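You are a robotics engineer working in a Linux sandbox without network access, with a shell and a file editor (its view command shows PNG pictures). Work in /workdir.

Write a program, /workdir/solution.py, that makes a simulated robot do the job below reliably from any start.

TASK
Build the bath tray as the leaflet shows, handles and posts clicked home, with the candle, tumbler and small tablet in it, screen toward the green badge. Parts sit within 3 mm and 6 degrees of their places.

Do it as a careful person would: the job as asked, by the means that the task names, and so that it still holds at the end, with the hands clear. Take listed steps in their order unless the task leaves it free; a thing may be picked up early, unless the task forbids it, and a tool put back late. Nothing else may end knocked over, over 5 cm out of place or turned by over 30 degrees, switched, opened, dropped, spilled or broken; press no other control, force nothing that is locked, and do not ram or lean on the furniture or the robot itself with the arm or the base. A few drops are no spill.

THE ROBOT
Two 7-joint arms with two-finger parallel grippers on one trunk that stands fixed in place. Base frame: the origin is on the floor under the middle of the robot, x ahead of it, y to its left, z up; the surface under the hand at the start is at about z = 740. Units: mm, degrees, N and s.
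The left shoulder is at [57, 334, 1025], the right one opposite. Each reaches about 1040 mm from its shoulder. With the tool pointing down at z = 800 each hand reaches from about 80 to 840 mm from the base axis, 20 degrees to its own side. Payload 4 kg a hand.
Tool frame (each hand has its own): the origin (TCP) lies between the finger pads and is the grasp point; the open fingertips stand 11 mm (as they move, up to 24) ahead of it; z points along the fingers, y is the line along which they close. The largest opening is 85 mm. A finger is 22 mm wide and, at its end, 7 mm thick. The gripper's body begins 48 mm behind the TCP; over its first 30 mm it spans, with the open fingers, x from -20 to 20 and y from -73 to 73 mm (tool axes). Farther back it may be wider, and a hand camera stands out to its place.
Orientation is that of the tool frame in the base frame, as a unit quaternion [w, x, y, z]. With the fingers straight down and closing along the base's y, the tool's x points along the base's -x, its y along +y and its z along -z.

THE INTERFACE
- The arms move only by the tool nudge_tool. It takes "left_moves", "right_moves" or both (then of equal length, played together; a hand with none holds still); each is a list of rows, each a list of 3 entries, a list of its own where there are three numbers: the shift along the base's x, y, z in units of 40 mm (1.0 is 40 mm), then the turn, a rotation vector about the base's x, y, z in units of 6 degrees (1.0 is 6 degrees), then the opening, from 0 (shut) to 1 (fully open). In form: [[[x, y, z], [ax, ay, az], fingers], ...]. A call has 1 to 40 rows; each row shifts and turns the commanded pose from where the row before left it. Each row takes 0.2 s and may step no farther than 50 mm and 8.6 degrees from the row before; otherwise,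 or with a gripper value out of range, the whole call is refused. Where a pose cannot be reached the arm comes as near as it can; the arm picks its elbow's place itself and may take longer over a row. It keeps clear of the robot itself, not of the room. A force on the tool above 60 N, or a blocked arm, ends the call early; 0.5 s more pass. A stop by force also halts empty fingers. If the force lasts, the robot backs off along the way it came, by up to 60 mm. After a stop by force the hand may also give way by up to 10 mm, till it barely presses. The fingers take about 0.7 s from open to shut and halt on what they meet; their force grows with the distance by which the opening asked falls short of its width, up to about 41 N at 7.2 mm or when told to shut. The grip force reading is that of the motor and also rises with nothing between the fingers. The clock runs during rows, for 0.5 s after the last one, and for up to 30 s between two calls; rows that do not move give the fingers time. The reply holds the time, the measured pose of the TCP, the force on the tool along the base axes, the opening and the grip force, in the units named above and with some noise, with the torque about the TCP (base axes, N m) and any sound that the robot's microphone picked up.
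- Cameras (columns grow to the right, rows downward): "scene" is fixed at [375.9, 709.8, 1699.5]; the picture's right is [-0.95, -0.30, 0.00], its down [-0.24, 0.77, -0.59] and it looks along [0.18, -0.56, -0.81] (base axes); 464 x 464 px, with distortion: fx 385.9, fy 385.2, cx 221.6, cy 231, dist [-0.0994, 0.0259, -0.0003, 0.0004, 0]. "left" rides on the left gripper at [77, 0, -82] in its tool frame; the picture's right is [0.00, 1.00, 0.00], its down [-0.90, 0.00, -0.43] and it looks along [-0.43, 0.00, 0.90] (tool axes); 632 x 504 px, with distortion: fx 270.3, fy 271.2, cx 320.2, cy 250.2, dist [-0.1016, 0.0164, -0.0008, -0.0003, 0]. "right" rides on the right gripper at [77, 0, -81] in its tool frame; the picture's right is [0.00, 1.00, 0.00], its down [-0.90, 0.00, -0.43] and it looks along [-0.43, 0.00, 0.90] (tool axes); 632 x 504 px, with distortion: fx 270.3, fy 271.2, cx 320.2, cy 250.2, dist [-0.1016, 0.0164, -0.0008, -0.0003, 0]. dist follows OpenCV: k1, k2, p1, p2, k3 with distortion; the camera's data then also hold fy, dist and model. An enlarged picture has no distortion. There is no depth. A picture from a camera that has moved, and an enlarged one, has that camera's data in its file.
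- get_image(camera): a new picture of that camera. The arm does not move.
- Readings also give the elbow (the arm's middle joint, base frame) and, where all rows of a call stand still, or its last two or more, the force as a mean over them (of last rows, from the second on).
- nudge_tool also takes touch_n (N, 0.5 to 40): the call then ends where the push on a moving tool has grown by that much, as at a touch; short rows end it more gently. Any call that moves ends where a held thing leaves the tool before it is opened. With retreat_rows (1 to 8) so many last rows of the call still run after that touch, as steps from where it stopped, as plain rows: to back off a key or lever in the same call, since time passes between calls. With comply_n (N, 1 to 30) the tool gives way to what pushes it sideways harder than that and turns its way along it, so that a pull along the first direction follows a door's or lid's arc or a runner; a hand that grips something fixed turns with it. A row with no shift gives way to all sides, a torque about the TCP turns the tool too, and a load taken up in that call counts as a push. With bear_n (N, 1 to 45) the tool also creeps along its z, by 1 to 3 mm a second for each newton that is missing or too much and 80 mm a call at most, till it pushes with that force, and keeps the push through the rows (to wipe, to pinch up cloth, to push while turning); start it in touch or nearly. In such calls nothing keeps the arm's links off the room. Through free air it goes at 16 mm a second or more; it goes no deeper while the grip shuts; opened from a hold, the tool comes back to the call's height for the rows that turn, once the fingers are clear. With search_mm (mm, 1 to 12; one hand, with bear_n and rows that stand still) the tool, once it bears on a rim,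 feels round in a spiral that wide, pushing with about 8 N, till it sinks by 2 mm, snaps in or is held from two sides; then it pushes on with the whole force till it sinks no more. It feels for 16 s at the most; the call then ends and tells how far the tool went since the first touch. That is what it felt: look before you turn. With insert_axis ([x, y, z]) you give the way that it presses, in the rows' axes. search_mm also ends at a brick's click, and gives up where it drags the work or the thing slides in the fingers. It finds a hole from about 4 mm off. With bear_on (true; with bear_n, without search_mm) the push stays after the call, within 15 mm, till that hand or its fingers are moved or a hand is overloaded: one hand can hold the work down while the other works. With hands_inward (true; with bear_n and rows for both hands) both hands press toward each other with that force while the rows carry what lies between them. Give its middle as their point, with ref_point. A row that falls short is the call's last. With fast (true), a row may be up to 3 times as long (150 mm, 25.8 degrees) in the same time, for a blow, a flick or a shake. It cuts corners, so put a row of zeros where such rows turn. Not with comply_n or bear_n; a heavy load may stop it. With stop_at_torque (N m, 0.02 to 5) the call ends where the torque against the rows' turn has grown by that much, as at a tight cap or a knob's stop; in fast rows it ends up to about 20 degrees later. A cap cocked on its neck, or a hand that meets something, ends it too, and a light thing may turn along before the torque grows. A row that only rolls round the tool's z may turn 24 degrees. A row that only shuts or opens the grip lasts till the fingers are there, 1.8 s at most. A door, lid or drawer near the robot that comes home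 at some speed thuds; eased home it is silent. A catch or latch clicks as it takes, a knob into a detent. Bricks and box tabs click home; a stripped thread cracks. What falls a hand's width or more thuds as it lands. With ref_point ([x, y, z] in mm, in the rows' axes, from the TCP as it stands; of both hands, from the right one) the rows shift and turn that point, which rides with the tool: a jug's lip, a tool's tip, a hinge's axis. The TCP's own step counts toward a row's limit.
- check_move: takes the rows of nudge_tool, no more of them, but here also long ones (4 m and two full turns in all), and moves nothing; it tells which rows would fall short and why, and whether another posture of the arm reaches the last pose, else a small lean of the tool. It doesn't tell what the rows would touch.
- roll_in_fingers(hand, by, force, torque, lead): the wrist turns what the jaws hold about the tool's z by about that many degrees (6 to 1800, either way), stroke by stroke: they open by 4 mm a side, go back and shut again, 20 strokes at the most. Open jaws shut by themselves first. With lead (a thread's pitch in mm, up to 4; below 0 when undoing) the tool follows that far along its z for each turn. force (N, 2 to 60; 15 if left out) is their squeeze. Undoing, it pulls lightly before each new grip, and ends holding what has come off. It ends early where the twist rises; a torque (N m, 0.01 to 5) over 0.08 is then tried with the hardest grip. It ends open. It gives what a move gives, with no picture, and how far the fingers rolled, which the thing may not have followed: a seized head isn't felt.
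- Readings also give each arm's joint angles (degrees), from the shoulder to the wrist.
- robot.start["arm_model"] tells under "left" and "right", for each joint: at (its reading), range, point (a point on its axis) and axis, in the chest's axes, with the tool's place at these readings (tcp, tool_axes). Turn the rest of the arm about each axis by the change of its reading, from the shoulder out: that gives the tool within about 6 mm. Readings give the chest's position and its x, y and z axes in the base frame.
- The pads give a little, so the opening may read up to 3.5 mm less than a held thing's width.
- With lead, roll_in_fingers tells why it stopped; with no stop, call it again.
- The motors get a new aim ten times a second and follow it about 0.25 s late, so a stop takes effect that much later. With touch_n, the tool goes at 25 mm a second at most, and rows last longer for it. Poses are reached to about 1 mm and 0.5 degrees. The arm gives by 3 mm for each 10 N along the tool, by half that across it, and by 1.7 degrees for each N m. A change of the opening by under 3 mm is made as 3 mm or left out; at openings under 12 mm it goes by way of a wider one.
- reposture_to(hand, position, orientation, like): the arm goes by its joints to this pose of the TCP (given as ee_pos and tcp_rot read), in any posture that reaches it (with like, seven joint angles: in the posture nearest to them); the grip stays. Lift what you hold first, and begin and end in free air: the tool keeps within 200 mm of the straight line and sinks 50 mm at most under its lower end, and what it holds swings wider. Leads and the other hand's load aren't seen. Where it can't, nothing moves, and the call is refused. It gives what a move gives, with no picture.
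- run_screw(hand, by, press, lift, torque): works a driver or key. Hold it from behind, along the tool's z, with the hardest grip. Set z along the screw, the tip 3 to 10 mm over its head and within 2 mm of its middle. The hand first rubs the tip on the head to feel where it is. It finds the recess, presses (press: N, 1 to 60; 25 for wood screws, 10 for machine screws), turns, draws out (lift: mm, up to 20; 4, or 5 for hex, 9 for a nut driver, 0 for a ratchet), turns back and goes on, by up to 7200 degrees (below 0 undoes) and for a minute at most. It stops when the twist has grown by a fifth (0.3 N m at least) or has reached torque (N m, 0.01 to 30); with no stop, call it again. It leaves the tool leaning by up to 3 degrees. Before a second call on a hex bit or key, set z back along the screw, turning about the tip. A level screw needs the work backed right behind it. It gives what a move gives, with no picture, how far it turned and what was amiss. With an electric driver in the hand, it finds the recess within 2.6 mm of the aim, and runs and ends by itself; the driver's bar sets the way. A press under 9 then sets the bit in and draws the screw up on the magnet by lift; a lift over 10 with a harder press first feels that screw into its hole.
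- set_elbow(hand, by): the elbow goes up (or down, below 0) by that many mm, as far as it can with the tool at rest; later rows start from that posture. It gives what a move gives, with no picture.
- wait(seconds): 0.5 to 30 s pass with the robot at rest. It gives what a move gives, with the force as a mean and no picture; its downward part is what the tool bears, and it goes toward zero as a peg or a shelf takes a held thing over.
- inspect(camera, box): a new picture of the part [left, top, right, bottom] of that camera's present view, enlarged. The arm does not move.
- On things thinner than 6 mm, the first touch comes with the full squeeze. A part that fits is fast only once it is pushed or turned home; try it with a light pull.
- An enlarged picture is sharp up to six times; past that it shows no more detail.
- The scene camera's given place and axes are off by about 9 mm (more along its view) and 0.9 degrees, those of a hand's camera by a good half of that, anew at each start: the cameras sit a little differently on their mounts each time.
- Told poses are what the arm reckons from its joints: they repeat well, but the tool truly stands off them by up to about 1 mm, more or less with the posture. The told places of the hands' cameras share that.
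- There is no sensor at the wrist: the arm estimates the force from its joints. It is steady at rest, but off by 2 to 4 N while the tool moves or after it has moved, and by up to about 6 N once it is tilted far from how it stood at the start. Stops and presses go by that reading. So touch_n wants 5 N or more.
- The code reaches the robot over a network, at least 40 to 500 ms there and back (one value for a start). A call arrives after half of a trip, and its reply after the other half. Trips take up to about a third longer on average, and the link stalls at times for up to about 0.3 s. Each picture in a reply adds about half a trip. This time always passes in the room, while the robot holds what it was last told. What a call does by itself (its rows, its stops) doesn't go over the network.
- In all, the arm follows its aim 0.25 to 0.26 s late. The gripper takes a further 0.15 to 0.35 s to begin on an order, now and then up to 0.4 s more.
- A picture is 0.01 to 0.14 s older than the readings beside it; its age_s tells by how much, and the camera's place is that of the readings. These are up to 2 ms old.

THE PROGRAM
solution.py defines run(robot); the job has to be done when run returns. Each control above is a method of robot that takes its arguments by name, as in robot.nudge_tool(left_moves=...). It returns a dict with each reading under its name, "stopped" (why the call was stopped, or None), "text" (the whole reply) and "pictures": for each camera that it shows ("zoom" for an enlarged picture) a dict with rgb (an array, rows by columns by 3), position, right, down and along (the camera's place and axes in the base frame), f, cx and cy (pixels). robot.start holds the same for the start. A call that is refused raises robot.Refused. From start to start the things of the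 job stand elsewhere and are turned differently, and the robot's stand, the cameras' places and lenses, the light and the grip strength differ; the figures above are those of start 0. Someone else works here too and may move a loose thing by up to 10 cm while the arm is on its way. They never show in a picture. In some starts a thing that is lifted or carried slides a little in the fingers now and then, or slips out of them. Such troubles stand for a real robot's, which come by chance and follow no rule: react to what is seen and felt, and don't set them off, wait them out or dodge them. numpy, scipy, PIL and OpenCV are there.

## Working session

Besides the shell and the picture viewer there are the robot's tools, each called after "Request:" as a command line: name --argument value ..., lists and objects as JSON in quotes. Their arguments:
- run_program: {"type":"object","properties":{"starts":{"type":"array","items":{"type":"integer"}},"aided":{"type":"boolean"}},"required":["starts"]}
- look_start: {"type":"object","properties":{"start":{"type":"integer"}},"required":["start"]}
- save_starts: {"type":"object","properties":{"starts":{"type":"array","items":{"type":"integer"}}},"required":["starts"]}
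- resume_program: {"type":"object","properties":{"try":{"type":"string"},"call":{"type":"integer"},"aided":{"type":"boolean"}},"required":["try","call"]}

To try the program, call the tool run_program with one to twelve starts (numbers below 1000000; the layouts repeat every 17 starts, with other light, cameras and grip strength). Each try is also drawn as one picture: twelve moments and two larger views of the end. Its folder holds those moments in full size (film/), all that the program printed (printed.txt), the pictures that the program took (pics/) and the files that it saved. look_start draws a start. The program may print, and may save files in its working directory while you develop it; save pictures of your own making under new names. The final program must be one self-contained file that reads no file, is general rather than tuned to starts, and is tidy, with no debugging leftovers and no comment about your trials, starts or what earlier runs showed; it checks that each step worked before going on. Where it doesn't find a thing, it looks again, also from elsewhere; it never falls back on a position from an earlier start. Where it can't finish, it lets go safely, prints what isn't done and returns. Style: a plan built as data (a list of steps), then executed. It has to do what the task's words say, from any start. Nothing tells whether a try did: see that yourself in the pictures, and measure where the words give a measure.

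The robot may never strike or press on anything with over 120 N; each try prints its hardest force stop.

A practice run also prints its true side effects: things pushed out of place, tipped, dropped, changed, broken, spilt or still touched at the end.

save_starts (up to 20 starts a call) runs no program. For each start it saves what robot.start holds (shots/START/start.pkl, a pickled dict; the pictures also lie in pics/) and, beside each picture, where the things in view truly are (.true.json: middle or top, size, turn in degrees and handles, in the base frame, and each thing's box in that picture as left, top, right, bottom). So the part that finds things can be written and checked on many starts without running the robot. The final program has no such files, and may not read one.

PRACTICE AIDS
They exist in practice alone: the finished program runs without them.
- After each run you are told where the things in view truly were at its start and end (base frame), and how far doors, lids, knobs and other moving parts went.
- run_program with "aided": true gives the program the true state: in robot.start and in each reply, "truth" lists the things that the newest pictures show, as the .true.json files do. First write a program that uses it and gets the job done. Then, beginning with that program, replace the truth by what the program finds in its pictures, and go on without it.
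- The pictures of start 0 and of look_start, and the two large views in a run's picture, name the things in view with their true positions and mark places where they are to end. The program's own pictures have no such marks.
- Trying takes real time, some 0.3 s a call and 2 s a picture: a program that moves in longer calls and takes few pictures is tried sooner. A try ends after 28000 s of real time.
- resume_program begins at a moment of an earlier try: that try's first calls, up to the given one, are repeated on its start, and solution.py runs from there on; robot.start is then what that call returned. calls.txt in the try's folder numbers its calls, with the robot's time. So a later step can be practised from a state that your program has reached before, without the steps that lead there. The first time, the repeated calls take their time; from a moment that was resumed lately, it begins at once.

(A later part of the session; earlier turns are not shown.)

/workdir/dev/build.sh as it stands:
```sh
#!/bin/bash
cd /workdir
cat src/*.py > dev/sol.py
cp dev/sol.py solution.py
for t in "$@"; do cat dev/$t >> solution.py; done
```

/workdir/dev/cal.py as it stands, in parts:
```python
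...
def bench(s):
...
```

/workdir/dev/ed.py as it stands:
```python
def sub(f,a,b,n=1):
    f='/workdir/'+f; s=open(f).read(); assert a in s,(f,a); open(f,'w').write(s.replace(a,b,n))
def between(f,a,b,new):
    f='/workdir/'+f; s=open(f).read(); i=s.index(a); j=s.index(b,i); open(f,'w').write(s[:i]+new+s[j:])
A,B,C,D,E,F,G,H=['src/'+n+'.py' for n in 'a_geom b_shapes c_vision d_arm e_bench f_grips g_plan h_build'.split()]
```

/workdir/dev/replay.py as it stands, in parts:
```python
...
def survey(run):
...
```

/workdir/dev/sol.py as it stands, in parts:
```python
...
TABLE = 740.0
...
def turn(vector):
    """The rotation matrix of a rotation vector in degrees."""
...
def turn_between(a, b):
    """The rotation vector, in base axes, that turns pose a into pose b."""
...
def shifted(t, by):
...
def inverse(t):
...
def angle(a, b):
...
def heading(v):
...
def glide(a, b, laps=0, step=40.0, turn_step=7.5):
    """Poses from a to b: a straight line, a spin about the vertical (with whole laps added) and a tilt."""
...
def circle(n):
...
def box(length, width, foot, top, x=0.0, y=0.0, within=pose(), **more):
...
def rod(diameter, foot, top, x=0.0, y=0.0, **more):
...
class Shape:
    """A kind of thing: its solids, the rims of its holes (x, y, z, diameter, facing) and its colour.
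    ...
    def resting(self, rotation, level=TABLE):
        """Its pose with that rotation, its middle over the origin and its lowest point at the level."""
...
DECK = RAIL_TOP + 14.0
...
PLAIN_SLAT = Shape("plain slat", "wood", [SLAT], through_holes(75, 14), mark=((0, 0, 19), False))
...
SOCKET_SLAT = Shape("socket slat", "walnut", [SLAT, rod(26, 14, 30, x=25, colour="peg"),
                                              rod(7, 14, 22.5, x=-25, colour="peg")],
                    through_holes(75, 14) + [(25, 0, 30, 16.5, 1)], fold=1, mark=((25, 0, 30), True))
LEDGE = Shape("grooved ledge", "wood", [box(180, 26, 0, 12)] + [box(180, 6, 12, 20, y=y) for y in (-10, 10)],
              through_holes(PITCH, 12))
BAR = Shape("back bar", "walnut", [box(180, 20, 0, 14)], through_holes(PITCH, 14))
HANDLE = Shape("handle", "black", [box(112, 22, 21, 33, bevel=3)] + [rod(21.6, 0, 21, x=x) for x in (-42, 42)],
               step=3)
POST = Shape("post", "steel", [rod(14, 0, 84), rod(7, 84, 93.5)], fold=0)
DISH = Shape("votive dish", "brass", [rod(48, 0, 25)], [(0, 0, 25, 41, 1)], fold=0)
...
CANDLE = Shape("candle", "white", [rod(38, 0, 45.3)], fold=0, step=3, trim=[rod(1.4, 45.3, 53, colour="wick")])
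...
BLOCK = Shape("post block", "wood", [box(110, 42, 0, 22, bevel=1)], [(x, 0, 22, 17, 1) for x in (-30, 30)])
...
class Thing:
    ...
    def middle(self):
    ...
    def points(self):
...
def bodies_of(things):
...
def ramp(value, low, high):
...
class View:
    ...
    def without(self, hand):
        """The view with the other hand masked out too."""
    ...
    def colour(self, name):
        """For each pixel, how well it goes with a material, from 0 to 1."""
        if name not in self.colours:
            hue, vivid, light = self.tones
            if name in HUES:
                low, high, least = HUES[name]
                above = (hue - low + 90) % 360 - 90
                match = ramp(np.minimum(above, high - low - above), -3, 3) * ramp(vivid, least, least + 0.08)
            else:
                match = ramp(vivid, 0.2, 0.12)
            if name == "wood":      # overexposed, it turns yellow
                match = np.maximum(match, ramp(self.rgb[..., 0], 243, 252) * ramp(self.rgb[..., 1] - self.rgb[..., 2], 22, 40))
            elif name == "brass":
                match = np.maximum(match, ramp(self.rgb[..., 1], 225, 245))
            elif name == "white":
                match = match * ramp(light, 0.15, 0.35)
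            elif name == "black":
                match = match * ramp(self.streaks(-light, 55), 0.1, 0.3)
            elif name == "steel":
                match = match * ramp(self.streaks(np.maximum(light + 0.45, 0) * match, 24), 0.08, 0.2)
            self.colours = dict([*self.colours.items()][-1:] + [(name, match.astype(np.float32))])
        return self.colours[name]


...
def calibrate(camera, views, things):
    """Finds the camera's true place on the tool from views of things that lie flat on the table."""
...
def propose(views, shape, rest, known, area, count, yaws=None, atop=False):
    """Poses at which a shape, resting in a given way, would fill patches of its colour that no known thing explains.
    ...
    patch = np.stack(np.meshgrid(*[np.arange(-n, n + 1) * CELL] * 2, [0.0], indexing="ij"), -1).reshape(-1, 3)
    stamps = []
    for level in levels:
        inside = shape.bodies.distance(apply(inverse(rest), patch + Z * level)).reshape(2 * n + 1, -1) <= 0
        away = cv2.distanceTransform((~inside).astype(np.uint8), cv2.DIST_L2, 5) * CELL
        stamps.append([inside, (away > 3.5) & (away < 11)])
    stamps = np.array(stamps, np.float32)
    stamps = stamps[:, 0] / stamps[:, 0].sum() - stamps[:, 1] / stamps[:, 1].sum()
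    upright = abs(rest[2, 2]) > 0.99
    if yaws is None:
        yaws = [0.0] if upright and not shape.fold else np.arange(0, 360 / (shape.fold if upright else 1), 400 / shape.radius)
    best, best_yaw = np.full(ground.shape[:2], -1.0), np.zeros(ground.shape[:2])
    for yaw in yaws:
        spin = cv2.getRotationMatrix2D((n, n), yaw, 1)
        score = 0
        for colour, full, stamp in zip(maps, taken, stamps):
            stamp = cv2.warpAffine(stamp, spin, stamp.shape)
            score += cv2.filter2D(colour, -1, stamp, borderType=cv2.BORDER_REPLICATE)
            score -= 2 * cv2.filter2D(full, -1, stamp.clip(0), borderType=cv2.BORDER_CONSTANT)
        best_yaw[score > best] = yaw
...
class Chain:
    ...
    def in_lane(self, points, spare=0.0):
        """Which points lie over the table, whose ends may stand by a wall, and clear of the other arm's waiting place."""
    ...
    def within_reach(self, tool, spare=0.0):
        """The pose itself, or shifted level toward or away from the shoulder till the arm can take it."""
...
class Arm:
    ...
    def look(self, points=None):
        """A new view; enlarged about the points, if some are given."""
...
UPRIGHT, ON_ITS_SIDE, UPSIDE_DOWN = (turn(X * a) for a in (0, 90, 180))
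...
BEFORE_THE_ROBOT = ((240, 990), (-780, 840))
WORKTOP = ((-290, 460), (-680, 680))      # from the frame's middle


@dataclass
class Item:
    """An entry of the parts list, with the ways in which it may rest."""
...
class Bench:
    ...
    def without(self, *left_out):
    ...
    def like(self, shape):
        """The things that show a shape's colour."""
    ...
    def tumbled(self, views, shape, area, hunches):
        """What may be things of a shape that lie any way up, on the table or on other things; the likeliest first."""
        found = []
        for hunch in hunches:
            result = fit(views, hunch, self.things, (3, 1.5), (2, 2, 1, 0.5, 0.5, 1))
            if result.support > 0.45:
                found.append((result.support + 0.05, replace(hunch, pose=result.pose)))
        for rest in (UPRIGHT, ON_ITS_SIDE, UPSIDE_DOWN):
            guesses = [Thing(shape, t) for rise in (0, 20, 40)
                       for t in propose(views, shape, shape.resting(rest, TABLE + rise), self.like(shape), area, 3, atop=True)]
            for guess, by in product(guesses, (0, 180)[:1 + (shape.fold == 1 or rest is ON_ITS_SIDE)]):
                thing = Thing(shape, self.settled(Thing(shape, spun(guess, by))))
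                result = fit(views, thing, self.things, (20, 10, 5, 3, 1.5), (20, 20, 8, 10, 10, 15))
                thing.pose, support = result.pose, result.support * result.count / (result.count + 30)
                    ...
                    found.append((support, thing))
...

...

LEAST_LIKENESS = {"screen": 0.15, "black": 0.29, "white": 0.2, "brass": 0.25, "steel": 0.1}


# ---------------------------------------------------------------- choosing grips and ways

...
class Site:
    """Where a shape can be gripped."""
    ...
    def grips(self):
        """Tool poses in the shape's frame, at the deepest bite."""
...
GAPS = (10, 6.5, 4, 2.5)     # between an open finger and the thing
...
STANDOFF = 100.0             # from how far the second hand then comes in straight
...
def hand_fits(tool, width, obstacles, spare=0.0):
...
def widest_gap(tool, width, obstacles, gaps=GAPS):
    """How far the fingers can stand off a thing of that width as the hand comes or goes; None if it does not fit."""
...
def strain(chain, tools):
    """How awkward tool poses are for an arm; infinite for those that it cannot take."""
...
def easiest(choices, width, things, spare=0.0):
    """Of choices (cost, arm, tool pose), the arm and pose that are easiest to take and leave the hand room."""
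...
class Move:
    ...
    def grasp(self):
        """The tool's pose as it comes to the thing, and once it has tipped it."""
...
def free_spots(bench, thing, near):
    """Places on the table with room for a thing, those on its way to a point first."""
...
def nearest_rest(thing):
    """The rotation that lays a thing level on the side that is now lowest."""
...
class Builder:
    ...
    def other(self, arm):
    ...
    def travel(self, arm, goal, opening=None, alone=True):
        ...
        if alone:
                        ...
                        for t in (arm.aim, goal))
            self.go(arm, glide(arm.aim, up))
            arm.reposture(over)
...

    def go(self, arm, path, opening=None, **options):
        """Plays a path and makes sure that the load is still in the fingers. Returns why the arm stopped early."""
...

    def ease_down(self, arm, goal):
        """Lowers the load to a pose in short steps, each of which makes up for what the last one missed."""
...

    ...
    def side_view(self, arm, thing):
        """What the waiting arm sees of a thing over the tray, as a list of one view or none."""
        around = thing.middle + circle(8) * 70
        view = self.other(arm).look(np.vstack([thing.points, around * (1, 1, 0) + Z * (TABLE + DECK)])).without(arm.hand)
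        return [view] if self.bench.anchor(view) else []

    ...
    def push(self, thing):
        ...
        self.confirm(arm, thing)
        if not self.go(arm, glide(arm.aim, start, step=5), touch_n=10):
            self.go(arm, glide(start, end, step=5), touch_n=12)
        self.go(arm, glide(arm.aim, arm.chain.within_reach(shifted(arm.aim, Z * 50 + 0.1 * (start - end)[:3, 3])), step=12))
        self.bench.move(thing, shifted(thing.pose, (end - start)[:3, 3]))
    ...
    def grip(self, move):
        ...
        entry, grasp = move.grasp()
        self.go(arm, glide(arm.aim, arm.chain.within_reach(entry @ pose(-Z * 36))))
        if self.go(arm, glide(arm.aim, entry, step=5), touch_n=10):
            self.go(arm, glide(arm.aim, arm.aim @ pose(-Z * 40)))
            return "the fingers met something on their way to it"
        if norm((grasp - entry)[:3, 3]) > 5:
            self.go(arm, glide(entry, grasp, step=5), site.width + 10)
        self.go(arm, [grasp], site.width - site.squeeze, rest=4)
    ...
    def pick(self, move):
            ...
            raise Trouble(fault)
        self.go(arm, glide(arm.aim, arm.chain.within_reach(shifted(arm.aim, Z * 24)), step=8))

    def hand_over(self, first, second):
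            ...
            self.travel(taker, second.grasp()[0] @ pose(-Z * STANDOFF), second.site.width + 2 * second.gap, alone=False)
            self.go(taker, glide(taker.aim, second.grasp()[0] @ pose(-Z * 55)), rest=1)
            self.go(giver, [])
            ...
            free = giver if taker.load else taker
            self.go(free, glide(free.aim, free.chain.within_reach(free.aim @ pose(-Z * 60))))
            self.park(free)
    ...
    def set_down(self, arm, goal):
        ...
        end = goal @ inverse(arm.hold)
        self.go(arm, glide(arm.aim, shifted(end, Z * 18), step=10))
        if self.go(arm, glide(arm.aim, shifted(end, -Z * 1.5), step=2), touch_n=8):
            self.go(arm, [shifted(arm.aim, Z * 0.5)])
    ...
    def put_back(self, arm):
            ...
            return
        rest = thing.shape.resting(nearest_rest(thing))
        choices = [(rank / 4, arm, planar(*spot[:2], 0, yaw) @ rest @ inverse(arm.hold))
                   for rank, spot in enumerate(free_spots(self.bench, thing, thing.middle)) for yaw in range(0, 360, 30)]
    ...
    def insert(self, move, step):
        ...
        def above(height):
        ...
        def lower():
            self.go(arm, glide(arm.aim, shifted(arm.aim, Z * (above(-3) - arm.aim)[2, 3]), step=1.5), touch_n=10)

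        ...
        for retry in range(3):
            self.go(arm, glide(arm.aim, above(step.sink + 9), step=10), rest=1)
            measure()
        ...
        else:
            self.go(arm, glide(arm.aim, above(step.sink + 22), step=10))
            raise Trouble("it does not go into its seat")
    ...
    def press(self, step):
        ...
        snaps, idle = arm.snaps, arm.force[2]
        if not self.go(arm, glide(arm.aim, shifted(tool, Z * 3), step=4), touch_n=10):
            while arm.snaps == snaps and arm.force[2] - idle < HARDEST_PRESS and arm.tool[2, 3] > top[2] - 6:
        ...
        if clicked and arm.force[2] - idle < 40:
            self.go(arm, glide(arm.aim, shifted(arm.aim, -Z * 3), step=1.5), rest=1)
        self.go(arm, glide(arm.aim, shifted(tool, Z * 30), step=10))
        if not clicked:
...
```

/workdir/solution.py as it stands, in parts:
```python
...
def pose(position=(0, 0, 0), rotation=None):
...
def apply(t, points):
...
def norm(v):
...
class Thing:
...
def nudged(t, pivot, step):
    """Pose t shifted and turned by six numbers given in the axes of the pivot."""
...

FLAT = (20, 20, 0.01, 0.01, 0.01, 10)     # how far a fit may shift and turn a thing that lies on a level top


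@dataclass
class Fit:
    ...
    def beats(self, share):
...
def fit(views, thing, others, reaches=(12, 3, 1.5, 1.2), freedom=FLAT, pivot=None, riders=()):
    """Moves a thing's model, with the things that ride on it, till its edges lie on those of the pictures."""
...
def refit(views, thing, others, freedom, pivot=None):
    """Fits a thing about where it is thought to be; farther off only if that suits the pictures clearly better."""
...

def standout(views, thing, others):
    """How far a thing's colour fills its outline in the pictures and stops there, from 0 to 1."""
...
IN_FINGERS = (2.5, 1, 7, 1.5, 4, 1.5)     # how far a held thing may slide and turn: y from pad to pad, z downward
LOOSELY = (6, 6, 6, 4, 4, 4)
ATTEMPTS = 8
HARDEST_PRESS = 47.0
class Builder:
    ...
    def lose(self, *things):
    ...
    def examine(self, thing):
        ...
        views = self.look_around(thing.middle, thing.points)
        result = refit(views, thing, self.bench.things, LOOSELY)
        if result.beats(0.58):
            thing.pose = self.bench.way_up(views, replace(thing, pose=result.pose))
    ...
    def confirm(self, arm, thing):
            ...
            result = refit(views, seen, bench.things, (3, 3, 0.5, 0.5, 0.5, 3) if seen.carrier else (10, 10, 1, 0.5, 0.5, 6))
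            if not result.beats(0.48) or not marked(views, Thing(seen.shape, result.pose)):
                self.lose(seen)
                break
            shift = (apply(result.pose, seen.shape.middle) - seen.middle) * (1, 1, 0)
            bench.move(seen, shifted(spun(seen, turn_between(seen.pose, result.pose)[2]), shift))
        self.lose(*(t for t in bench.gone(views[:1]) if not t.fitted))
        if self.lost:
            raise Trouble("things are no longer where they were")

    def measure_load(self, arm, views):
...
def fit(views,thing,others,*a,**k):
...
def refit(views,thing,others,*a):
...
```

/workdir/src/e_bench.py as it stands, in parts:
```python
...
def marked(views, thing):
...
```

```bash
cd /workdir/dev && cat > e7.py <<'EOF'
from ed import *
sub(C,'''def standout(views''','''def leaning_fit(views, thing, others):
    """Fits a thing that may lean on others: as it is thought to lie, or from tilted poses if one suits really well."""
    first = best = refit(views, thing, others, LOOSELY)
    for step in np.random.default_rng(0).normal(size=(16, 6)) * (5, 5, 10, 14, 14, 6):
        if best.beats(0.85) or best.support < 0.35:
            break
        guess = Thing(thing.shape, nudged(best.pose, pose(apply(best.pose, thing.shape.middle)), step))
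        result = fit(views, guess, others, (16, 8, 3, 1.5, 1.2), (10, 10, 10, 12, 12, 10))
        if result.support > best.support and result.count > best.count / 2:
            best = result
    return best if best.beats(0.8) else first


def standout(views''')
sub(C,'''that lies on a level top
''','''that lies on a level top
LOOSELY = (6, 6, 6, 4, 4, 4)
''')
sub(H,'LOOSELY = (6, 6, 6, 4, 4, 4)\n','')
sub(H,'''        result = refit(views, thing, self.bench.things, LOOSELY)
        if result.beats(0.58):''','''        result = leaning_fit(views, thing, self.bench.things)
        if result.beats(0.58):''')
sub(H,'''            if not result.beats(0.48) or not marked(views, Thing(seen.shape, result.pose)):
                self.lose(seen)
                break
            shift = (apply(result.pose, seen.shape.middle) - seen.middle) * (1, 1, 0)
''','''            shift = (apply(result.pose, seen.shape.middle) - seen.middle) * (1, 1, 0)
            unseated = seen.carrier and norm(shift) > 5
            if unseated or not result.beats(0.48) or not marked(views, Thing(seen.shape, result.pose)):
                self.lose(seen)
                break
''')
s=open('/workdir/'+D).read().rstrip('\n')+'\n'; open('/workdir/'+D,'w').write(s)
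EOF
python e7.py; cd /workdir; head -c 200 src/e_bench.py | od -c | head -3; for f in src/*.py; do echo $f; tail -c 20 $f | od -c | tail -3 | head -2; head -c 4 $f | od -c | head -1; done; dev/build.sh; awk 'length>120' solution.py | wc -l; awk 'length>125' solution.py | wc -l; awk '{print length}' solution.py | sort -n | tail -1; python -m pyflakes solution.py 2>&1 | head -3
```

```text
0000000   #       -   -   -   -   -   -   -   -   -   -   -   -   -   -
0000020   -   -   -   -   -   -   -   -   -   -   -   -   -   -   -   -
*
src/a_geom.py
0000000   g   e   (   1   ,       n       +       1   )       /       n
0000020   ]  \n  \n  \n
0000000   "   "   "   B
src/b_shapes.py
0000000   (   8   8   ,       -   3   6   0   ,       -   1   5   0   )
0000020   ]  \n  \n  \n
0000000   #       -   -
src/c_vision.py
0000000       r   e   t   u   r   n       p   r   o   p   o   s   a   l
0000020   s  \n  \n  \n
0000000   #       -   -
src/d_arm.py
0000000   g   )       @       t   u   r   n   (   X       *       1   8
0000020   0   )   )  \n
0000000   #       -   -
src/e_bench.py
0000000   2   5   ,       "   s   t   e   e   l   "   :       0   .   1
0000020   }  \n  \n  \n
0000000   #       -   -
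src/f_grips.py
0000000   k  \n                   r   e   t   u   r   n       N   o   n
0000020   e  \n  \n  \n
0000000   #       -   -
src/g_plan.py
0000000   n   =   2   4   ,       p   l   a   y   =   2   .   0   )   ]
0000020   )  \n  \n  \n
0000000   #       -   -
src/h_build.py
0000000   t   h       t   r   a   y       i   s       b   u   i   l   t
0000020   .   "   )  \n
0000000   #       -   -
38
14
129
python3.13: No module named pyflakes
```

```bash
cd /workdir && printf '\n\n' >> src/d_arm.py && awk 'length>120 {print FILENAME":"FNR": "$0}' src/*.py | sed 's/^src\/\(.\)_[a-z]*.py/\1/' | sed 's/:  */: /'
```

```text
b:203: STAND = Shape("tablet stand", "wood", [box(126, 8, 0, 17, y=-10), box(126, 80, 0, 8, y=26), box(126, 30, 0, 70, y=40)], fold=1)
b:232: WRIST = [box(70, 36, -122, -76, x=70), box(50, 60, -165, -135, x=58), box(30, 36, -120, -82, x=-41), rod(88, -360, -150)]
c:52: return np.array([[picture["f"], 0, picture["cx"]], [0, picture.get("fy", picture["f"]), picture["cy"]], [0, 0, 1]])
c:117: return np.degrees(np.arctan2(yellow, red)), vivid, light - (np.median(light[grey]) if grey.mean() > 0.03 else 4.9)
c:135: match = np.maximum(match, ramp(self.rgb[..., 0], 243, 252) * ramp(self.rgb[..., 1] - self.rgb[..., 2], 22, 40))
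c:169: """Looks for a thing's edges within reach (mm) of where its pose puts them. Soft edges, as of shadows, count less."""
c:213: steps = np.vstack([best, best[chance.integers(len(best), size=count)] + share * spread * chance.normal(size=(count, 6))])
c:291: if result.support > best.support + 0.08 and result.weakest > best.weakest - 0.1 and result.count > best.count / 2:
c:400: yaws = [0.0] if upright and not shape.fold else np.arange(0, 360 / (shape.fold if upright else 1), 400 / shape.radius)
d:18: self.low, self.high = np.array(model["range"]).T + np.array([[5, 5, 5, 12, 5, 4, 6], [-5, -5, -5, -2, -5, -4, -6]])
d:24: """Which points lie over the table, whose ends may stand by a wall, and clear of the other arm's waiting place."""
d:134: self.snaps += any("heard" in line and ("snap" in line or "click" in line) for line in reply["text"].splitlines())
d:152: line = np.array([t for a, b in zip(stations, stations[1:]) for t in [a] + glide(a, b, step=0.5, turn_step=0.25)])
d:164: pixels = cv2.projectPoints(local, np.zeros(3), np.zeros(3), self.camera.matrix, self.camera.distortion)[0][:, 0]
e:23: Item(TUMBLER), Item(HOLDER), Item(PEG_SLAT, 2), Item(PLAIN_SLAT, 3), Item(SOCKET_SLAT, 2), Item(LEDGE), Item(BAR),
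e:99: for guess in propose(views, shape, shape.resting(rest, item.level), self.things, area, missing + 6, item.yaws):
e:105: result = max([result] + [fit(views, Thing(shape, shifted(result.pose, off)), self.things, (4, 3, 1.5))
e:124: rise, *slope = linprog(X, -np.column_stack([np.ones(len(arms)), arms[:, 1], -arms[:, 0]]), points[:, 2] - ground,
e:137: for t in propose(views, shape, shape.resting(rest, TABLE + rise), self.like(shape), area, 3, atop=True)]
e:164: posts = [fit(views, Thing(POST, thing.pose @ pose((x, 0, 7))), self.things, (2.5, 1.5), (1, 1) + (0.01,) * 4)
f:39: POST: [Site((0, 0, 66), 14, None, (12, 8, 4, 0)), *(Site((0, 0, z), 14, None, (8, 4, 0), cost=1) for z in (47, 20))],
f:76: if all(hand_fits(tool @ pose(-Z * back), min(width + 2 * gap, 85), obstacles, min(gap - 2.5, 2) * (back > 0))
f:94: possible = (tilt < 72) & (reach > 262) & (reach < 722) & (bend > 20) & (bend < 110) & (angle(fingers, under_forearm) < 100)
f:101: costs = [cost + strain(arm.chain, tool) + norm((tool - arm.aim)[:3, 3]) / 500 + norm(turn_between(arm.aim, tool)) / 300
f:152: choices += [(cost[i, j], arm, site, tip, site.grips[j], goals[i]) for i, j in np.argwhere(np.isfinite(cost))]
f:238: costs = sum(strain(m.arm.chain, halts @ m.grip @ pose(-Z * back)) for m in (first, second) for back in (0, STANDOFF))
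f:242: found.append((cost + costs[k], [replace(first, goal=halts[k]), replace(second, thing=thing, gap=GAPS[1])]))
f:328: rise, across, sink = glide(start, up), [chain.within_reach(t) for t in glide(up, over, laps, step=34)], glide(over, goal)
h:91: self.go(arm, glide(arm.aim, nudged(wanted, pose(wanted[:3, 3]), np.r_[lead, twist]) @ inverse(arm.hold), step=10))
h:122: calibrate(arm.camera, [v for v in views if v.camera is arm.camera], frames + [Thing(PLAIN_SLAT, t) for t in slats])
h:154: aside = abs(np.degrees(np.arctan2(-seen[0], seen[2])) - 12) / 12 + abs(np.degrees(np.arctan2(seen[1], seen[2]))) / 40
h:172: view = self.other(arm).look(np.vstack([thing.points, around * (1, 1, 0) + Z * (TABLE + DECK)])).without(arm.hand)
h:179: arm, tool = easiest([(0, arm, eye @ pose(rotation=turn(Z * roll) @ turn(Y * 12)) @ pose(-arm.camera.mount[:3, 3]))
h:238: result = refit(views, seen, bench.things, (3, 3, 0.5, 0.5, 0.5, 3) if seen.carrier else (10, 10, 1, 0.5, 0.5, 6))
h:302: self.go(arm, glide(arm.aim, arm.chain.within_reach(shifted(arm.aim, Z * 50 + 0.1 * (start - end)[:3, 3])), step=12))
h:358: gap = widest_gap(shifted(arm.tool, Z * 1.5), arm.width + 1, bodies_of(self.bench.without(arm.load)), GAPS[1:])
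h:399: for rank, spot in enumerate(free_spots(self.bench, thing, thing.middle)) for yaw in range(0, 360, 30)]
h:475: self.go(arm, glide(arm.aim, shifted(arm.aim, -Z * (3 if arm.force[2] - idle < 35 else 1.5)), step=1.5), rest=1)
```

```bash
cd /workdir && cp -r src dev/src_before_tidy && cd dev && cat > e8.py <<'EOF'
from ed import *
sub(B,'''STAND = Shape("tablet stand", "wood", [box(126, 8, 0, 17, y=-10), box(126, 80, 0, 8, y=26), box(126, 30, 0, 70, y=40)], fold=1)''',
'''STAND = Shape("tablet stand", "wood", [box(126, 8, 0, 17, y=-10), box(126, 80, 0, 8, y=26), box(126, 30, 0, 70, y=40)],
              fold=1)''')
sub(B,'''x=-41), rod(88, -360, -150)]''','''x=-41),
         rod(88, -360, -150)]''')
sub(C,'''        return np.array([[picture["f"], 0, picture["cx"]], [0, picture.get("fy", picture["f"]), picture["cy"]], [0, 0, 1]])''',
'''        fx, fy = picture["f"], picture.get("fy", picture["f"])
        return np.array([[fx, 0, picture["cx"]], [0, fy, picture["cy"]], [0, 0, 1]])''')
sub(C,'''        return np.degrees(np.arctan2(yellow, red)), vivid, light - (np.median(light[grey]) if grey.mean() > 0.03 else 4.9)''',
'''        table = np.median(light[grey]) if grey.mean() > 0.03 else 4.9
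        return np.degrees(np.arctan2(yellow, red)), vivid, light - table''')
sub(C,'''                match = np.maximum(match, ramp(self.rgb[..., 0], 243, 252) * ramp(self.rgb[..., 1] - self.rgb[..., 2], 22, 40))
            elif name == "brass":
                match = np.maximum(match, ramp(self.rgb[..., 1], 225, 245))''',
'''                match = np.maximum(match, ramp(red, 243, 252) * ramp(green - blue, 22, 40))
            elif name == "brass":
                match = np.maximum(match, ramp(green, 225, 245))''')
sub(C,'''            hue, vivid, light = self.tones
''','''            hue, vivid, light = self.tones
            red, green, blue = np.moveaxis(self.rgb, 2, 0)
''')
sub(C,'''within reach (mm) of where its pose puts them. Soft edges, as of shadows, count less."""''','''within reach (mm) of their places. Soft edges, as of shadows, count less."""''')
sub(C,'''        steps = np.vstack([best, best[chance.integers(len(best), size=count)] + share * spread * chance.normal(size=(count, 6))])''',
'''        parents = best[chance.integers(len(best), size=count)]
        steps = np.vstack([best, parents + share * spread * chance.normal(size=(count, 6))])''')
sub(C,'''        if result.support > best.support + 0.08 and result.weakest > best.weakest - 0.1 and result.count > best.count / 2:''',
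'''        better = result.support > best.support + 0.08 and result.weakest > best.weakest - 0.1
        if better and result.count > best.count / 2:''')
sub(C,'''    if yaws is None:
        yaws = [0.0] if upright and not shape.fold else np.arange(0, 360 / (shape.fold if upright else 1), 400 / shape.radius)''',
'''    if yaws is None:
        fold = shape.fold if abs(rest[2, 2]) > 0.99 else 1
        yaws = np.arange(0, 360 / fold, 400 / shape.radius) if fold else [0.0]''')
sub(C,'''    upright = abs(rest[2, 2]) > 0.99
''','')
sub(D,'''        self.low, self.high = np.array(model["range"]).T + np.array([[5, 5, 5, 12, 5, 4, 6], [-5, -5, -5, -2, -5, -4, -6]])''',
'''        low, high = np.array(model["range"]).T
        self.low, self.high = low + (5, 5, 5, 12, 5, 4, 6), high - (5, 5, 5, 2, 5, 4, 6)''')
sub(D,'''"""Which points lie over the table, whose ends may stand by a wall, and clear of the other arm's waiting place."""''',
'''"""Which points lie over the table, whose ends may stand by a wall, and clear of the waiting arm."""''')
sub(D,'''        self.snaps += any("heard" in line and ("snap" in line or "click" in line) for line in reply["text"].splitlines())''',
'''        sounds = [line for line in reply["text"].splitlines() if "heard" in line]
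        self.snaps += any("snap" in sound or "click" in sound for sound in sounds)''')
sub(D,'''                line = np.array([t for a, b in zip(stations, stations[1:]) for t in [a] + glide(a, b, step=0.5, turn_step=0.25)])''',
'''                line = np.array([t for a, b in zip(stations, stations[1:])
                                 for t in [a] + glide(a, b, step=0.5, turn_step=0.25)])''')
sub(D,'''                pixels = cv2.projectPoints(local, np.zeros(3), np.zeros(3), self.camera.matrix, self.camera.distortion)[0][:, 0]''',
'''                pixels = cv2.projectPoints(local, 0 * X, 0 * X, self.camera.matrix, self.camera.distortion)[0][:, 0]''')
sub(E,'''Item(SOCKET_SLAT, 2), Item(LEDGE), Item(BAR),
       Item(BLOCK), Item(POST, 2), Item(DISH), Item(CANDLE), Item(HANDLE, 2, rests=(UPRIGHT, ON_ITS_SIDE))]''',
'''Item(SOCKET_SLAT, 2),
       Item(LEDGE), Item(BAR), Item(BLOCK), Item(POST, 2), Item(DISH), Item(CANDLE),
       Item(HANDLE, 2, rests=(UPRIGHT, ON_ITS_SIDE))]''')
sub(E,'''            for guess in propose(views, shape, shape.resting(rest, item.level), self.things, area, missing + 6, item.yaws):''',
'''            resting = shape.resting(rest, item.level)
            for guess in propose(views, shape, resting, self.things, area, missing + 6, item.yaws):''')
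sub(E,'''                        result = max([result] + [fit(views, Thing(shape, shifted(result.pose, off)), self.things, (4, 3, 1.5))
                                                 for off in circle(8) * 9], key=lambda other: other.support)''',
'''                        beside = [fit(views, Thing(shape, shifted(result.pose, off)), self.things, (4, 3, 1.5))
                                  for off in circle(8) * 9]
                        result = max([result] + beside, key=lambda other: other.support)''')
sub(E,'''        rise, *slope = linprog(X, -np.column_stack([np.ones(len(arms)), arms[:, 1], -arms[:, 0]]), points[:, 2] - ground,
                               bounds=[(None, None), (-0.5, 0.5), (-0.5, 0.5)]).x''',
'''        lifts = np.column_stack([np.ones(len(arms)), arms[:, 1], -arms[:, 0]])
        rise, *slope = linprog(X, -lifts, points[:, 2] - ground, bounds=[(None, None), (-0.5, 0.5), (-0.5, 0.5)]).x''')
sub(E,'''            guesses = [Thing(shape, t) for rise in (0, 20, 40)
                       for t in propose(views, shape, shape.resting(rest, TABLE + rise), self.like(shape), area, 3, atop=True)]''',
'''            levels = [shape.resting(rest, TABLE + rise) for rise in (0, 20, 40)]
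            guesses = [Thing(shape, t) for resting in levels
                       for t in propose(views, shape, resting, self.like(shape), area, 3, atop=True)]''')
sub(E,'''            posts = [fit(views, Thing(POST, thing.pose @ pose((x, 0, 7))), self.things, (2.5, 1.5), (1, 1) + (0.01,) * 4)
                     for x in (-30, 30)]''',
'''            holes = [thing.pose @ pose((x, 0, 7)) for x in (-30, 30)]
            posts = [fit(views, Thing(POST, hole), self.things, (2.5, 1.5), (1, 1) + (0.01,) * 4) for hole in holes]''')
sub(E,'''

LEAST_LIKENESS = {"screen": 0.15, "black": 0.29, "white": 0.2, "brass": 0.25, "steel": 0.1}
''','')
sub(E,'''# from the frame's middle
''','''# from the frame's middle
LEAST_LIKENESS = {"screen": 0.15, "black": 0.29, "white": 0.2, "brass": 0.25, "steel": 0.1}
''')
sub(F,'''    POST: [Site((0, 0, 66), 14, None, (12, 8, 4, 0)), *(Site((0, 0, z), 14, None, (8, 4, 0), cost=1) for z in (47, 20))],''',
'''    POST: [Site((0, 0, 66), 14, None, (12, 8, 4, 0))]
          + [Site((0, 0, z), 14, None, (8, 4, 0), cost=1) for z in (47, 20)],''')
sub(F,'''            if all(hand_fits(tool @ pose(-Z * back), min(width + 2 * gap, 85), obstacles, min(gap - 2.5, 2) * (back > 0))
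                   for back in (0, 6, 20, 45)):''',
'''            opening, spare = min(width + 2 * gap, 85), min(gap - 2.5, 2)
            if all(hand_fits(tool @ pose(-Z * back), opening, obstacles, spare * (back > 0))
                   for back in (0, 6, 20, 45)):''')
sub(F,'''    possible = (tilt < 72) & (reach > 262) & (reach < 722) & (bend > 20) & (bend < 110) & (angle(fingers, under_forearm) < 100)
    return np.where(possible & chain.in_lane(wrist + chain.shoulder) & chain.in_lane(tools[..., :3, 3]), cost, np.inf)''',
'''    possible = ((tilt < 72) & (reach > 262) & (reach < 722) & (bend > 20) & (bend < 110)
                & (angle(fingers, under_forearm) < 100)
                & chain.in_lane(wrist + chain.shoulder) & chain.in_lane(tools[..., :3, 3]))
    return np.where(possible, cost, np.inf)''')
sub(F,'''    costs = [cost + strain(arm.chain, tool) + norm((tool - arm.aim)[:3, 3]) / 500 + norm(turn_between(arm.aim, tool)) / 300
             for cost, arm, tool in choices]''',
'''    costs = [cost + strain(arm.chain, tool) + norm((tool - arm.aim)[:3, 3]) / 500
             + norm(turn_between(arm.aim, tool)) / 300 for cost, arm, tool in choices]''')
sub(F,'''site.grips[j], goals[i]) for i, j in np.argwhere(np.isfinite(cost))]''','''site.grips[j], goals[i])
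                            for i, j in np.argwhere(np.isfinite(cost))]''')
sub(F,'''pose(-Z * back)) for m in (first, second) for back in (0, STANDOFF))''','''pose(-Z * back))
                    for m in (first, second) for back in (0, STANDOFF))''')
sub(F,'''                found.append((cost + costs[k], [replace(first, goal=halts[k]), replace(second, thing=thing, gap=GAPS[1])]))''',
'''                legs = [replace(first, goal=halts[k]), replace(second, thing=thing, gap=GAPS[1])]
                found.append((cost + costs[k], legs))''')
sub(F,'''        rise, across, sink = glide(start, up), [chain.within_reach(t) for t in glide(up, over, laps, step=34)], glide(over, goal)''',
'''        rise, sink = glide(start, up), glide(over, goal)
        across = [chain.within_reach(t) for t in glide(up, over, laps, step=34)]''')
sub(H,'''    def ease_down(self''','''    def slide(self, arm, goal, step=40.0, **options):
        """Takes a hand straight to a pose. Returns why the arm stopped early."""
        return self.go(arm, glide(arm.aim, goal, step=step), **options)

    def ease_down(self''')
sub(H,'''self.go(arm, glide(arm.aim, up))''','''self.slide(arm, up)''')
sub(H,'''self.go(arm, glide(arm.aim, nudged(wanted, pose(wanted[:3, 3]), np.r_[lead, twist]) @ inverse(arm.hold), step=10))''',
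'''self.slide(arm, nudged(wanted, pose(wanted[:3, 3]), np.r_[lead, twist]) @ inverse(arm.hold), 10)''')
sub(H,'''            calibrate(arm.camera, [v for v in views if v.camera is arm.camera], frames + [Thing(PLAIN_SLAT, t) for t in slats])''',
'''            own = [view for view in views if view.camera is arm.camera]
            calibrate(arm.camera, own, frames + [Thing(PLAIN_SLAT, t) for t in slats])''')
sub(H,'''            aside = abs(np.degrees(np.arctan2(-seen[0], seen[2])) - 12) / 12 + abs(np.degrees(np.arctan2(seen[1], seen[2]))) / 40''',
'''            aside = abs(heading((seen[2], -seen[0])) - 12) / 12 + abs(heading((seen[2], seen[1]))) / 40''')
sub(H,'''        around = thing.middle + circle(8) * 70
        view = self.other(arm).look(np.vstack([thing.points, around * (1, 1, 0) + Z * (TABLE + DECK)])).without(arm.hand)''',
'''        around = np.r_[thing.middle[:2], TABLE + DECK] + circle(8) * 70
        view = self.other(arm).look(np.vstack([thing.points, around])).without(arm.hand)''')
sub(H,'''        arm, tool = easiest([(0, arm, eye @ pose(rotation=turn(Z * roll) @ turn(Y * 12)) @ pose(-arm.camera.mount[:3, 3]))
                             for arm in self.arms for roll in range(0, 360, 15)], 85, self.bench.things, 25)''',
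'''        choices = [(0, arm, eye @ pose(rotation=turn(Z * roll) @ turn(Y * 12)) @ pose(-arm.camera.mount[:3, 3]))
                   for arm in self.arms for roll in range(0, 360, 15)]
        arm, tool = easiest(choices, 85, self.bench.things, 25)''')
sub(H,'''            result = refit(views, seen, bench.things, (3, 3, 0.5, 0.5, 0.5, 3) if seen.carrier else (10, 10, 1, 0.5, 0.5, 6))''',
'''            freedom = (3, 3, 0.5, 0.5, 0.5, 3) if seen.carrier else (10, 10, 1, 0.5, 0.5, 6)
            result = refit(views, seen, bench.things, freedom)''')
sub(H,'''        if not self.go(arm, glide(arm.aim, start, step=5), touch_n=10):
            self.go(arm, glide(start, end, step=5), touch_n=12)
        self.go(arm, glide(arm.aim, arm.chain.within_reach(shifted(arm.aim, Z * 50 + 0.1 * (start - end)[:3, 3])), step=12))''',
'''        if not self.slide(arm, start, 5, touch_n=10):
            self.slide(arm, end, 5, touch_n=12)
        self.slide(arm, arm.chain.within_reach(shifted(arm.aim, Z * 50 + 0.1 * (start - end)[:3, 3])), 12)''')
sub(H,'''        self.go(arm, glide(arm.aim, arm.chain.within_reach(entry @ pose(-Z * 36))))
        if self.go(arm, glide(arm.aim, entry, step=5), touch_n=10):
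            self.go(arm, glide(arm.aim, arm.aim @ pose(-Z * 40)))''',
'''        self.slide(arm, arm.chain.within_reach(entry @ pose(-Z * 36)))
        if self.slide(arm, entry, 5, touch_n=10):
            self.slide(arm, arm.aim @ pose(-Z * 40))''')
sub(H,'''self.go(arm, glide(entry, grasp, step=5), site.width + 10)''','''self.slide(arm, grasp, 5, opening=site.width + 10)''')
sub(H,'''self.go(arm, glide(arm.aim, arm.chain.within_reach(shifted(arm.aim, Z * 24)), step=8))''','''self.slide(arm, arm.chain.within_reach(shifted(arm.aim, Z * 24)), 8)''')
sub(H,'''self.go(taker, glide(taker.aim, second.grasp()[0] @ pose(-Z * 55)), rest=1)''','''self.slide(taker, second.grasp()[0] @ pose(-Z * 55), rest=1)''')
sub(H,'''self.go(free, glide(free.aim, free.chain.within_reach(free.aim @ pose(-Z * 60))))''','''self.slide(free, free.chain.within_reach(free.aim @ pose(-Z * 60)))''')
sub(H,'''        self.go(arm, glide(arm.aim, shifted(end, Z * 18), step=10))
        if self.go(arm, glide(arm.aim, shifted(end, -Z * 1.5), step=2), touch_n=8):''',
'''        self.slide(arm, shifted(end, Z * 18), 10)
        if self.slide(arm, shifted(end, -Z * 1.5), 2, touch_n=8):''')
sub(H,'''            gap = widest_gap(shifted(arm.tool, Z * 1.5), arm.width + 1, bodies_of(self.bench.without(arm.load)), GAPS[1:])''',
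'''            obstacles = bodies_of(self.bench.without(arm.load))
            gap = widest_gap(shifted(arm.tool, Z * 1.5), arm.width + 1, obstacles, GAPS[1:])''')
sub(H,'''        rest = thing.shape.resting(nearest_rest(thing))
''','''        rest, spots = thing.shape.resting(nearest_rest(thing)), free_spots(self.bench, thing, thing.middle)
''')
sub(H,'''enumerate(free_spots(self.bench, thing, thing.middle)) for yaw''','''enumerate(spots) for yaw''')
sub(H,'''self.go(arm, glide(arm.aim, shifted(arm.aim, Z * (above(-3) - arm.aim)[2, 3]), step=1.5), touch_n=10)''','''self.slide(arm, shifted(arm.aim, Z * (above(-3) - arm.aim)[2, 3]), 1.5, touch_n=10)''')
sub(H,'''self.go(arm, glide(arm.aim, above(step.sink + 9), step=10), rest=1)''','''self.slide(arm, above(step.sink + 9), 10, rest=1)''')
sub(H,'''self.go(arm, glide(arm.aim, above(step.sink + 22), step=10))''','''self.slide(arm, above(step.sink + 22), 10)''')
sub(H,'''self.go(arm, glide(arm.aim, shifted(tool, Z * 3), step=4), touch_n=10)''','''self.slide(arm, shifted(tool, Z * 3), 4, touch_n=10)''')
sub(H,'''self.go(arm, glide(arm.aim, shifted(arm.aim, -Z * (3 if arm.force[2] - idle < 35 else 1.5)), step=1.5), rest=1)''','''self.slide(arm, shifted(arm.aim, -Z * (3 if arm.force[2] - idle < 35 else 1.5)), 1.5, rest=1)''')
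sub(H,'''self.go(arm, glide(arm.aim, shifted(arm.aim, -Z * 3), step=1.5), rest=1)''','''self.slide(arm, shifted(arm.aim, -Z * 3), 1.5, rest=1)''')
sub(H,'''self.go(arm, glide(arm.aim, shifted(tool, Z * 30), step=10))''','''self.slide(arm, shifted(tool, Z * 30), 10)''')
EOF
python e8.py; cd /workdir; dev/build.sh; awk 'length>120' solution.py; grep -n "glide(" src/h_build.py; cat > dev/lint.py <<'EOF'
import ast,builtins,sys,symtable,re
src=open('/workdir/dev/sol.py').read(); tree=ast.parse(src)
top=symtable.symtable(src,'s','exec'); G={s.get_name() for s in top.get_symbols() if s.is_assigned() or s.is_imported() or s.is_namespace()}
def walk(t):
    for s in t.get_symbols():
        if s.is_global() and s.is_referenced() and s.get_name() not in G and not hasattr(builtins,s.get_name()): print('undefined',t.get_name(),s.get_name())
    for c in t.get_children(): walk(c)
walk(top)
for n in ast.walk(tree):
    if isinstance(n,ast.FunctionDef):
        st={x.id for x in ast.walk(n) if isinstance(x,ast.Name) and isinstance(x.ctx,ast.Store)}|{a.arg for a in n.args.args}
        ld={x.id for x in ast.walk(n) if isinstance(x,ast.Name) and isinstance(x.ctx,ast.Load)}
        if st-ld-{'_','self'}: print('unused local',n.name,st-ld-{'_','self'})
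        if len(re.findall(r'\b'+n.name+r'\b',src))<2 and not n.name.startswith('__'): print('unused def',n.name)
for g in G:
    if len(re.findall(r'\b'+g+r'\b',src))<2: print('unused global',g)
print('blank runs',[src[:m.start()].count('\n') for m in re.finditer(r'\n\n\n\n',src)], 'lines',src.count('\n'))
EOF
python dev/lint.py; cat dev/t_drop.py | head -40
```

```text
82:        return self.go(arm, glide(arm.aim, goal, step=step), **options)
370:        self.go(arm, glide(arm.aim, arm.aim @ pose(-Z * 20), step=10)
unused local glide {'x', 'y'}
unused def run
unused global run
blank runs [] lines 2115


# ---- dev drops
_DROPS={'socket slat':1,'peg slat':1,'handle':1,'post':2,'grooved ledge':1,'back bar':1,'votive dish':1,'tumbler holder':1,'candle':1,'tumbler':1,'tablet':1}
_play=Arm.play; _dropped=[]
def _dplay(s,path,opening=None,rest=0,**o):
    path=list(path)
    if s.load and _DROPS.get(s.load.shape.name) and len(path)>7 and not o and _S['step'] not in _dropped:
        _DROPS[s.load.shape.name]-=1; _dropped.append(_S['step']); op=s.opening; k=2+int(s.tool[0,3]*10)%3; log('DEVDROP',s.load.shape.name)
        _play(s,path[:k]); _play(s,path[k:k+3],op+14); return _play(s,[],op)
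    if s.load and s.load.shape is TABLET and len(path)==3 and _S['step'] not in _dropped:
        _dropped.append(_S['step']); op=s.opening; log('DEVDROP tablet'); _play(s,path[:2]); _play(s,path[2:]*3,op+14); return _play(s,[],op)
    return _play(s,path,opening,rest,**o)
Arm.play=_dplay
_att=Builder.attempt
def _datt(s,step,sh): _S['step']=step; return _att(s,step,sh)
Builder.attempt=_datt
_build=Builder.build
def _dbuild(s):
    while 1:
        try: return _build(s)
        except DeadEnd as e: print('GAVE UP',e); log('GAVE UP',e); PLAN.remove(s.undone()[0])
Builder.build=_dbuild
```

```bash
cd /workdir && dev/build.sh t_log.py && cat dev/replay.py | head -60; cd dev; timeout 500 python -c "
import replay,time
t=time.time()
b=replay.survey('020_start233')
print(b, time.time()-t)
" 2>&1 | tail -5
```

```text
from fits import *
class Done(Exception): pass
class Replay:
    class Refused(Exception): pass
    def __init__(s,run):
        d=glob.glob(f'/workdir/runs/{run}')[0]; s.f=open(d+'/rec.pkl','rb'); s.d=d
        s.files=sorted((f for f in glob.glob(d+'/pics/*.png') if not os.path.basename(f).startswith('000')),key=lambda f:int(os.path.basename(f).split('_')[0]))
        s.start=pickle.load(s.f)[2]
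        for k,p in s.start['pictures'].items(): p['rgb']=cv2.imread(f'{d}/pics/000_{k}.png')[:,:,::-1]
    def __getattr__(s,name):
        def call(**kw):
            try: n,k,rep=pickle.load(s.f)
            except EOFError: raise Done()
            if n!=name: raise Done(f'{n} != {name}')
            for p in rep['pictures'].values(): p['rgb']=cv2.imread(s.files.pop(0))[:,:,::-1]
            return rep
        return call
def survey(run):
    U=Builder(Replay(run)); U.face_badge=lambda:True; U.survey(); return U
def survey_views(run):
    got=[]
    def fnd(B,vs,*a): got.extend([B,vs]); raise Done
    old=Bench.find; Bench.find=fnd
    try: survey(run)
    except Done: pass
    Bench.find=old; return got
def state(run,n):
    """Builder as at call n (bench from the last fit before it)."""
    R=Replay(run); U=Builder(R)
    for k,(name,kw,rep) in enumerate(records(R.d)):
        if k>n: break
        if 'left_ee_pos' in rep:
            for a in U.arms: a.note(rep); a.aim=a.tool; a.opening=a.width
    es=entries(run); e=[e for e in es if e['n']<=n][-1]; me,th=getthings(e)
    if me is not None: me.pose=e['result']
    if me is not None and me not in th: th.append(me)
    B=U.bench=Bench(th[0]); B.things=th
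    first=getthings([x for x in es if x['who']!='stock'][0])[1]
    B.outline=cv2.convexHull(np.vstack([B.outline[:,0]]+[t.middle[:2] for t in first+th if t.shape not in(LEAFLET,STAND)]).astype(np.float32))
    for a in U.arms: a.chain.midline=first[0].middle[1]
    return U,me
<sol.Builder object at 0x7f6093224590> 43.699384450912476
```

```bash
cd /workdir; df -h /workdir | tail -1; du -sh runs
```

```text
/dev/vda        252G  5.8G   76G   8% /
4.4G	runs
```

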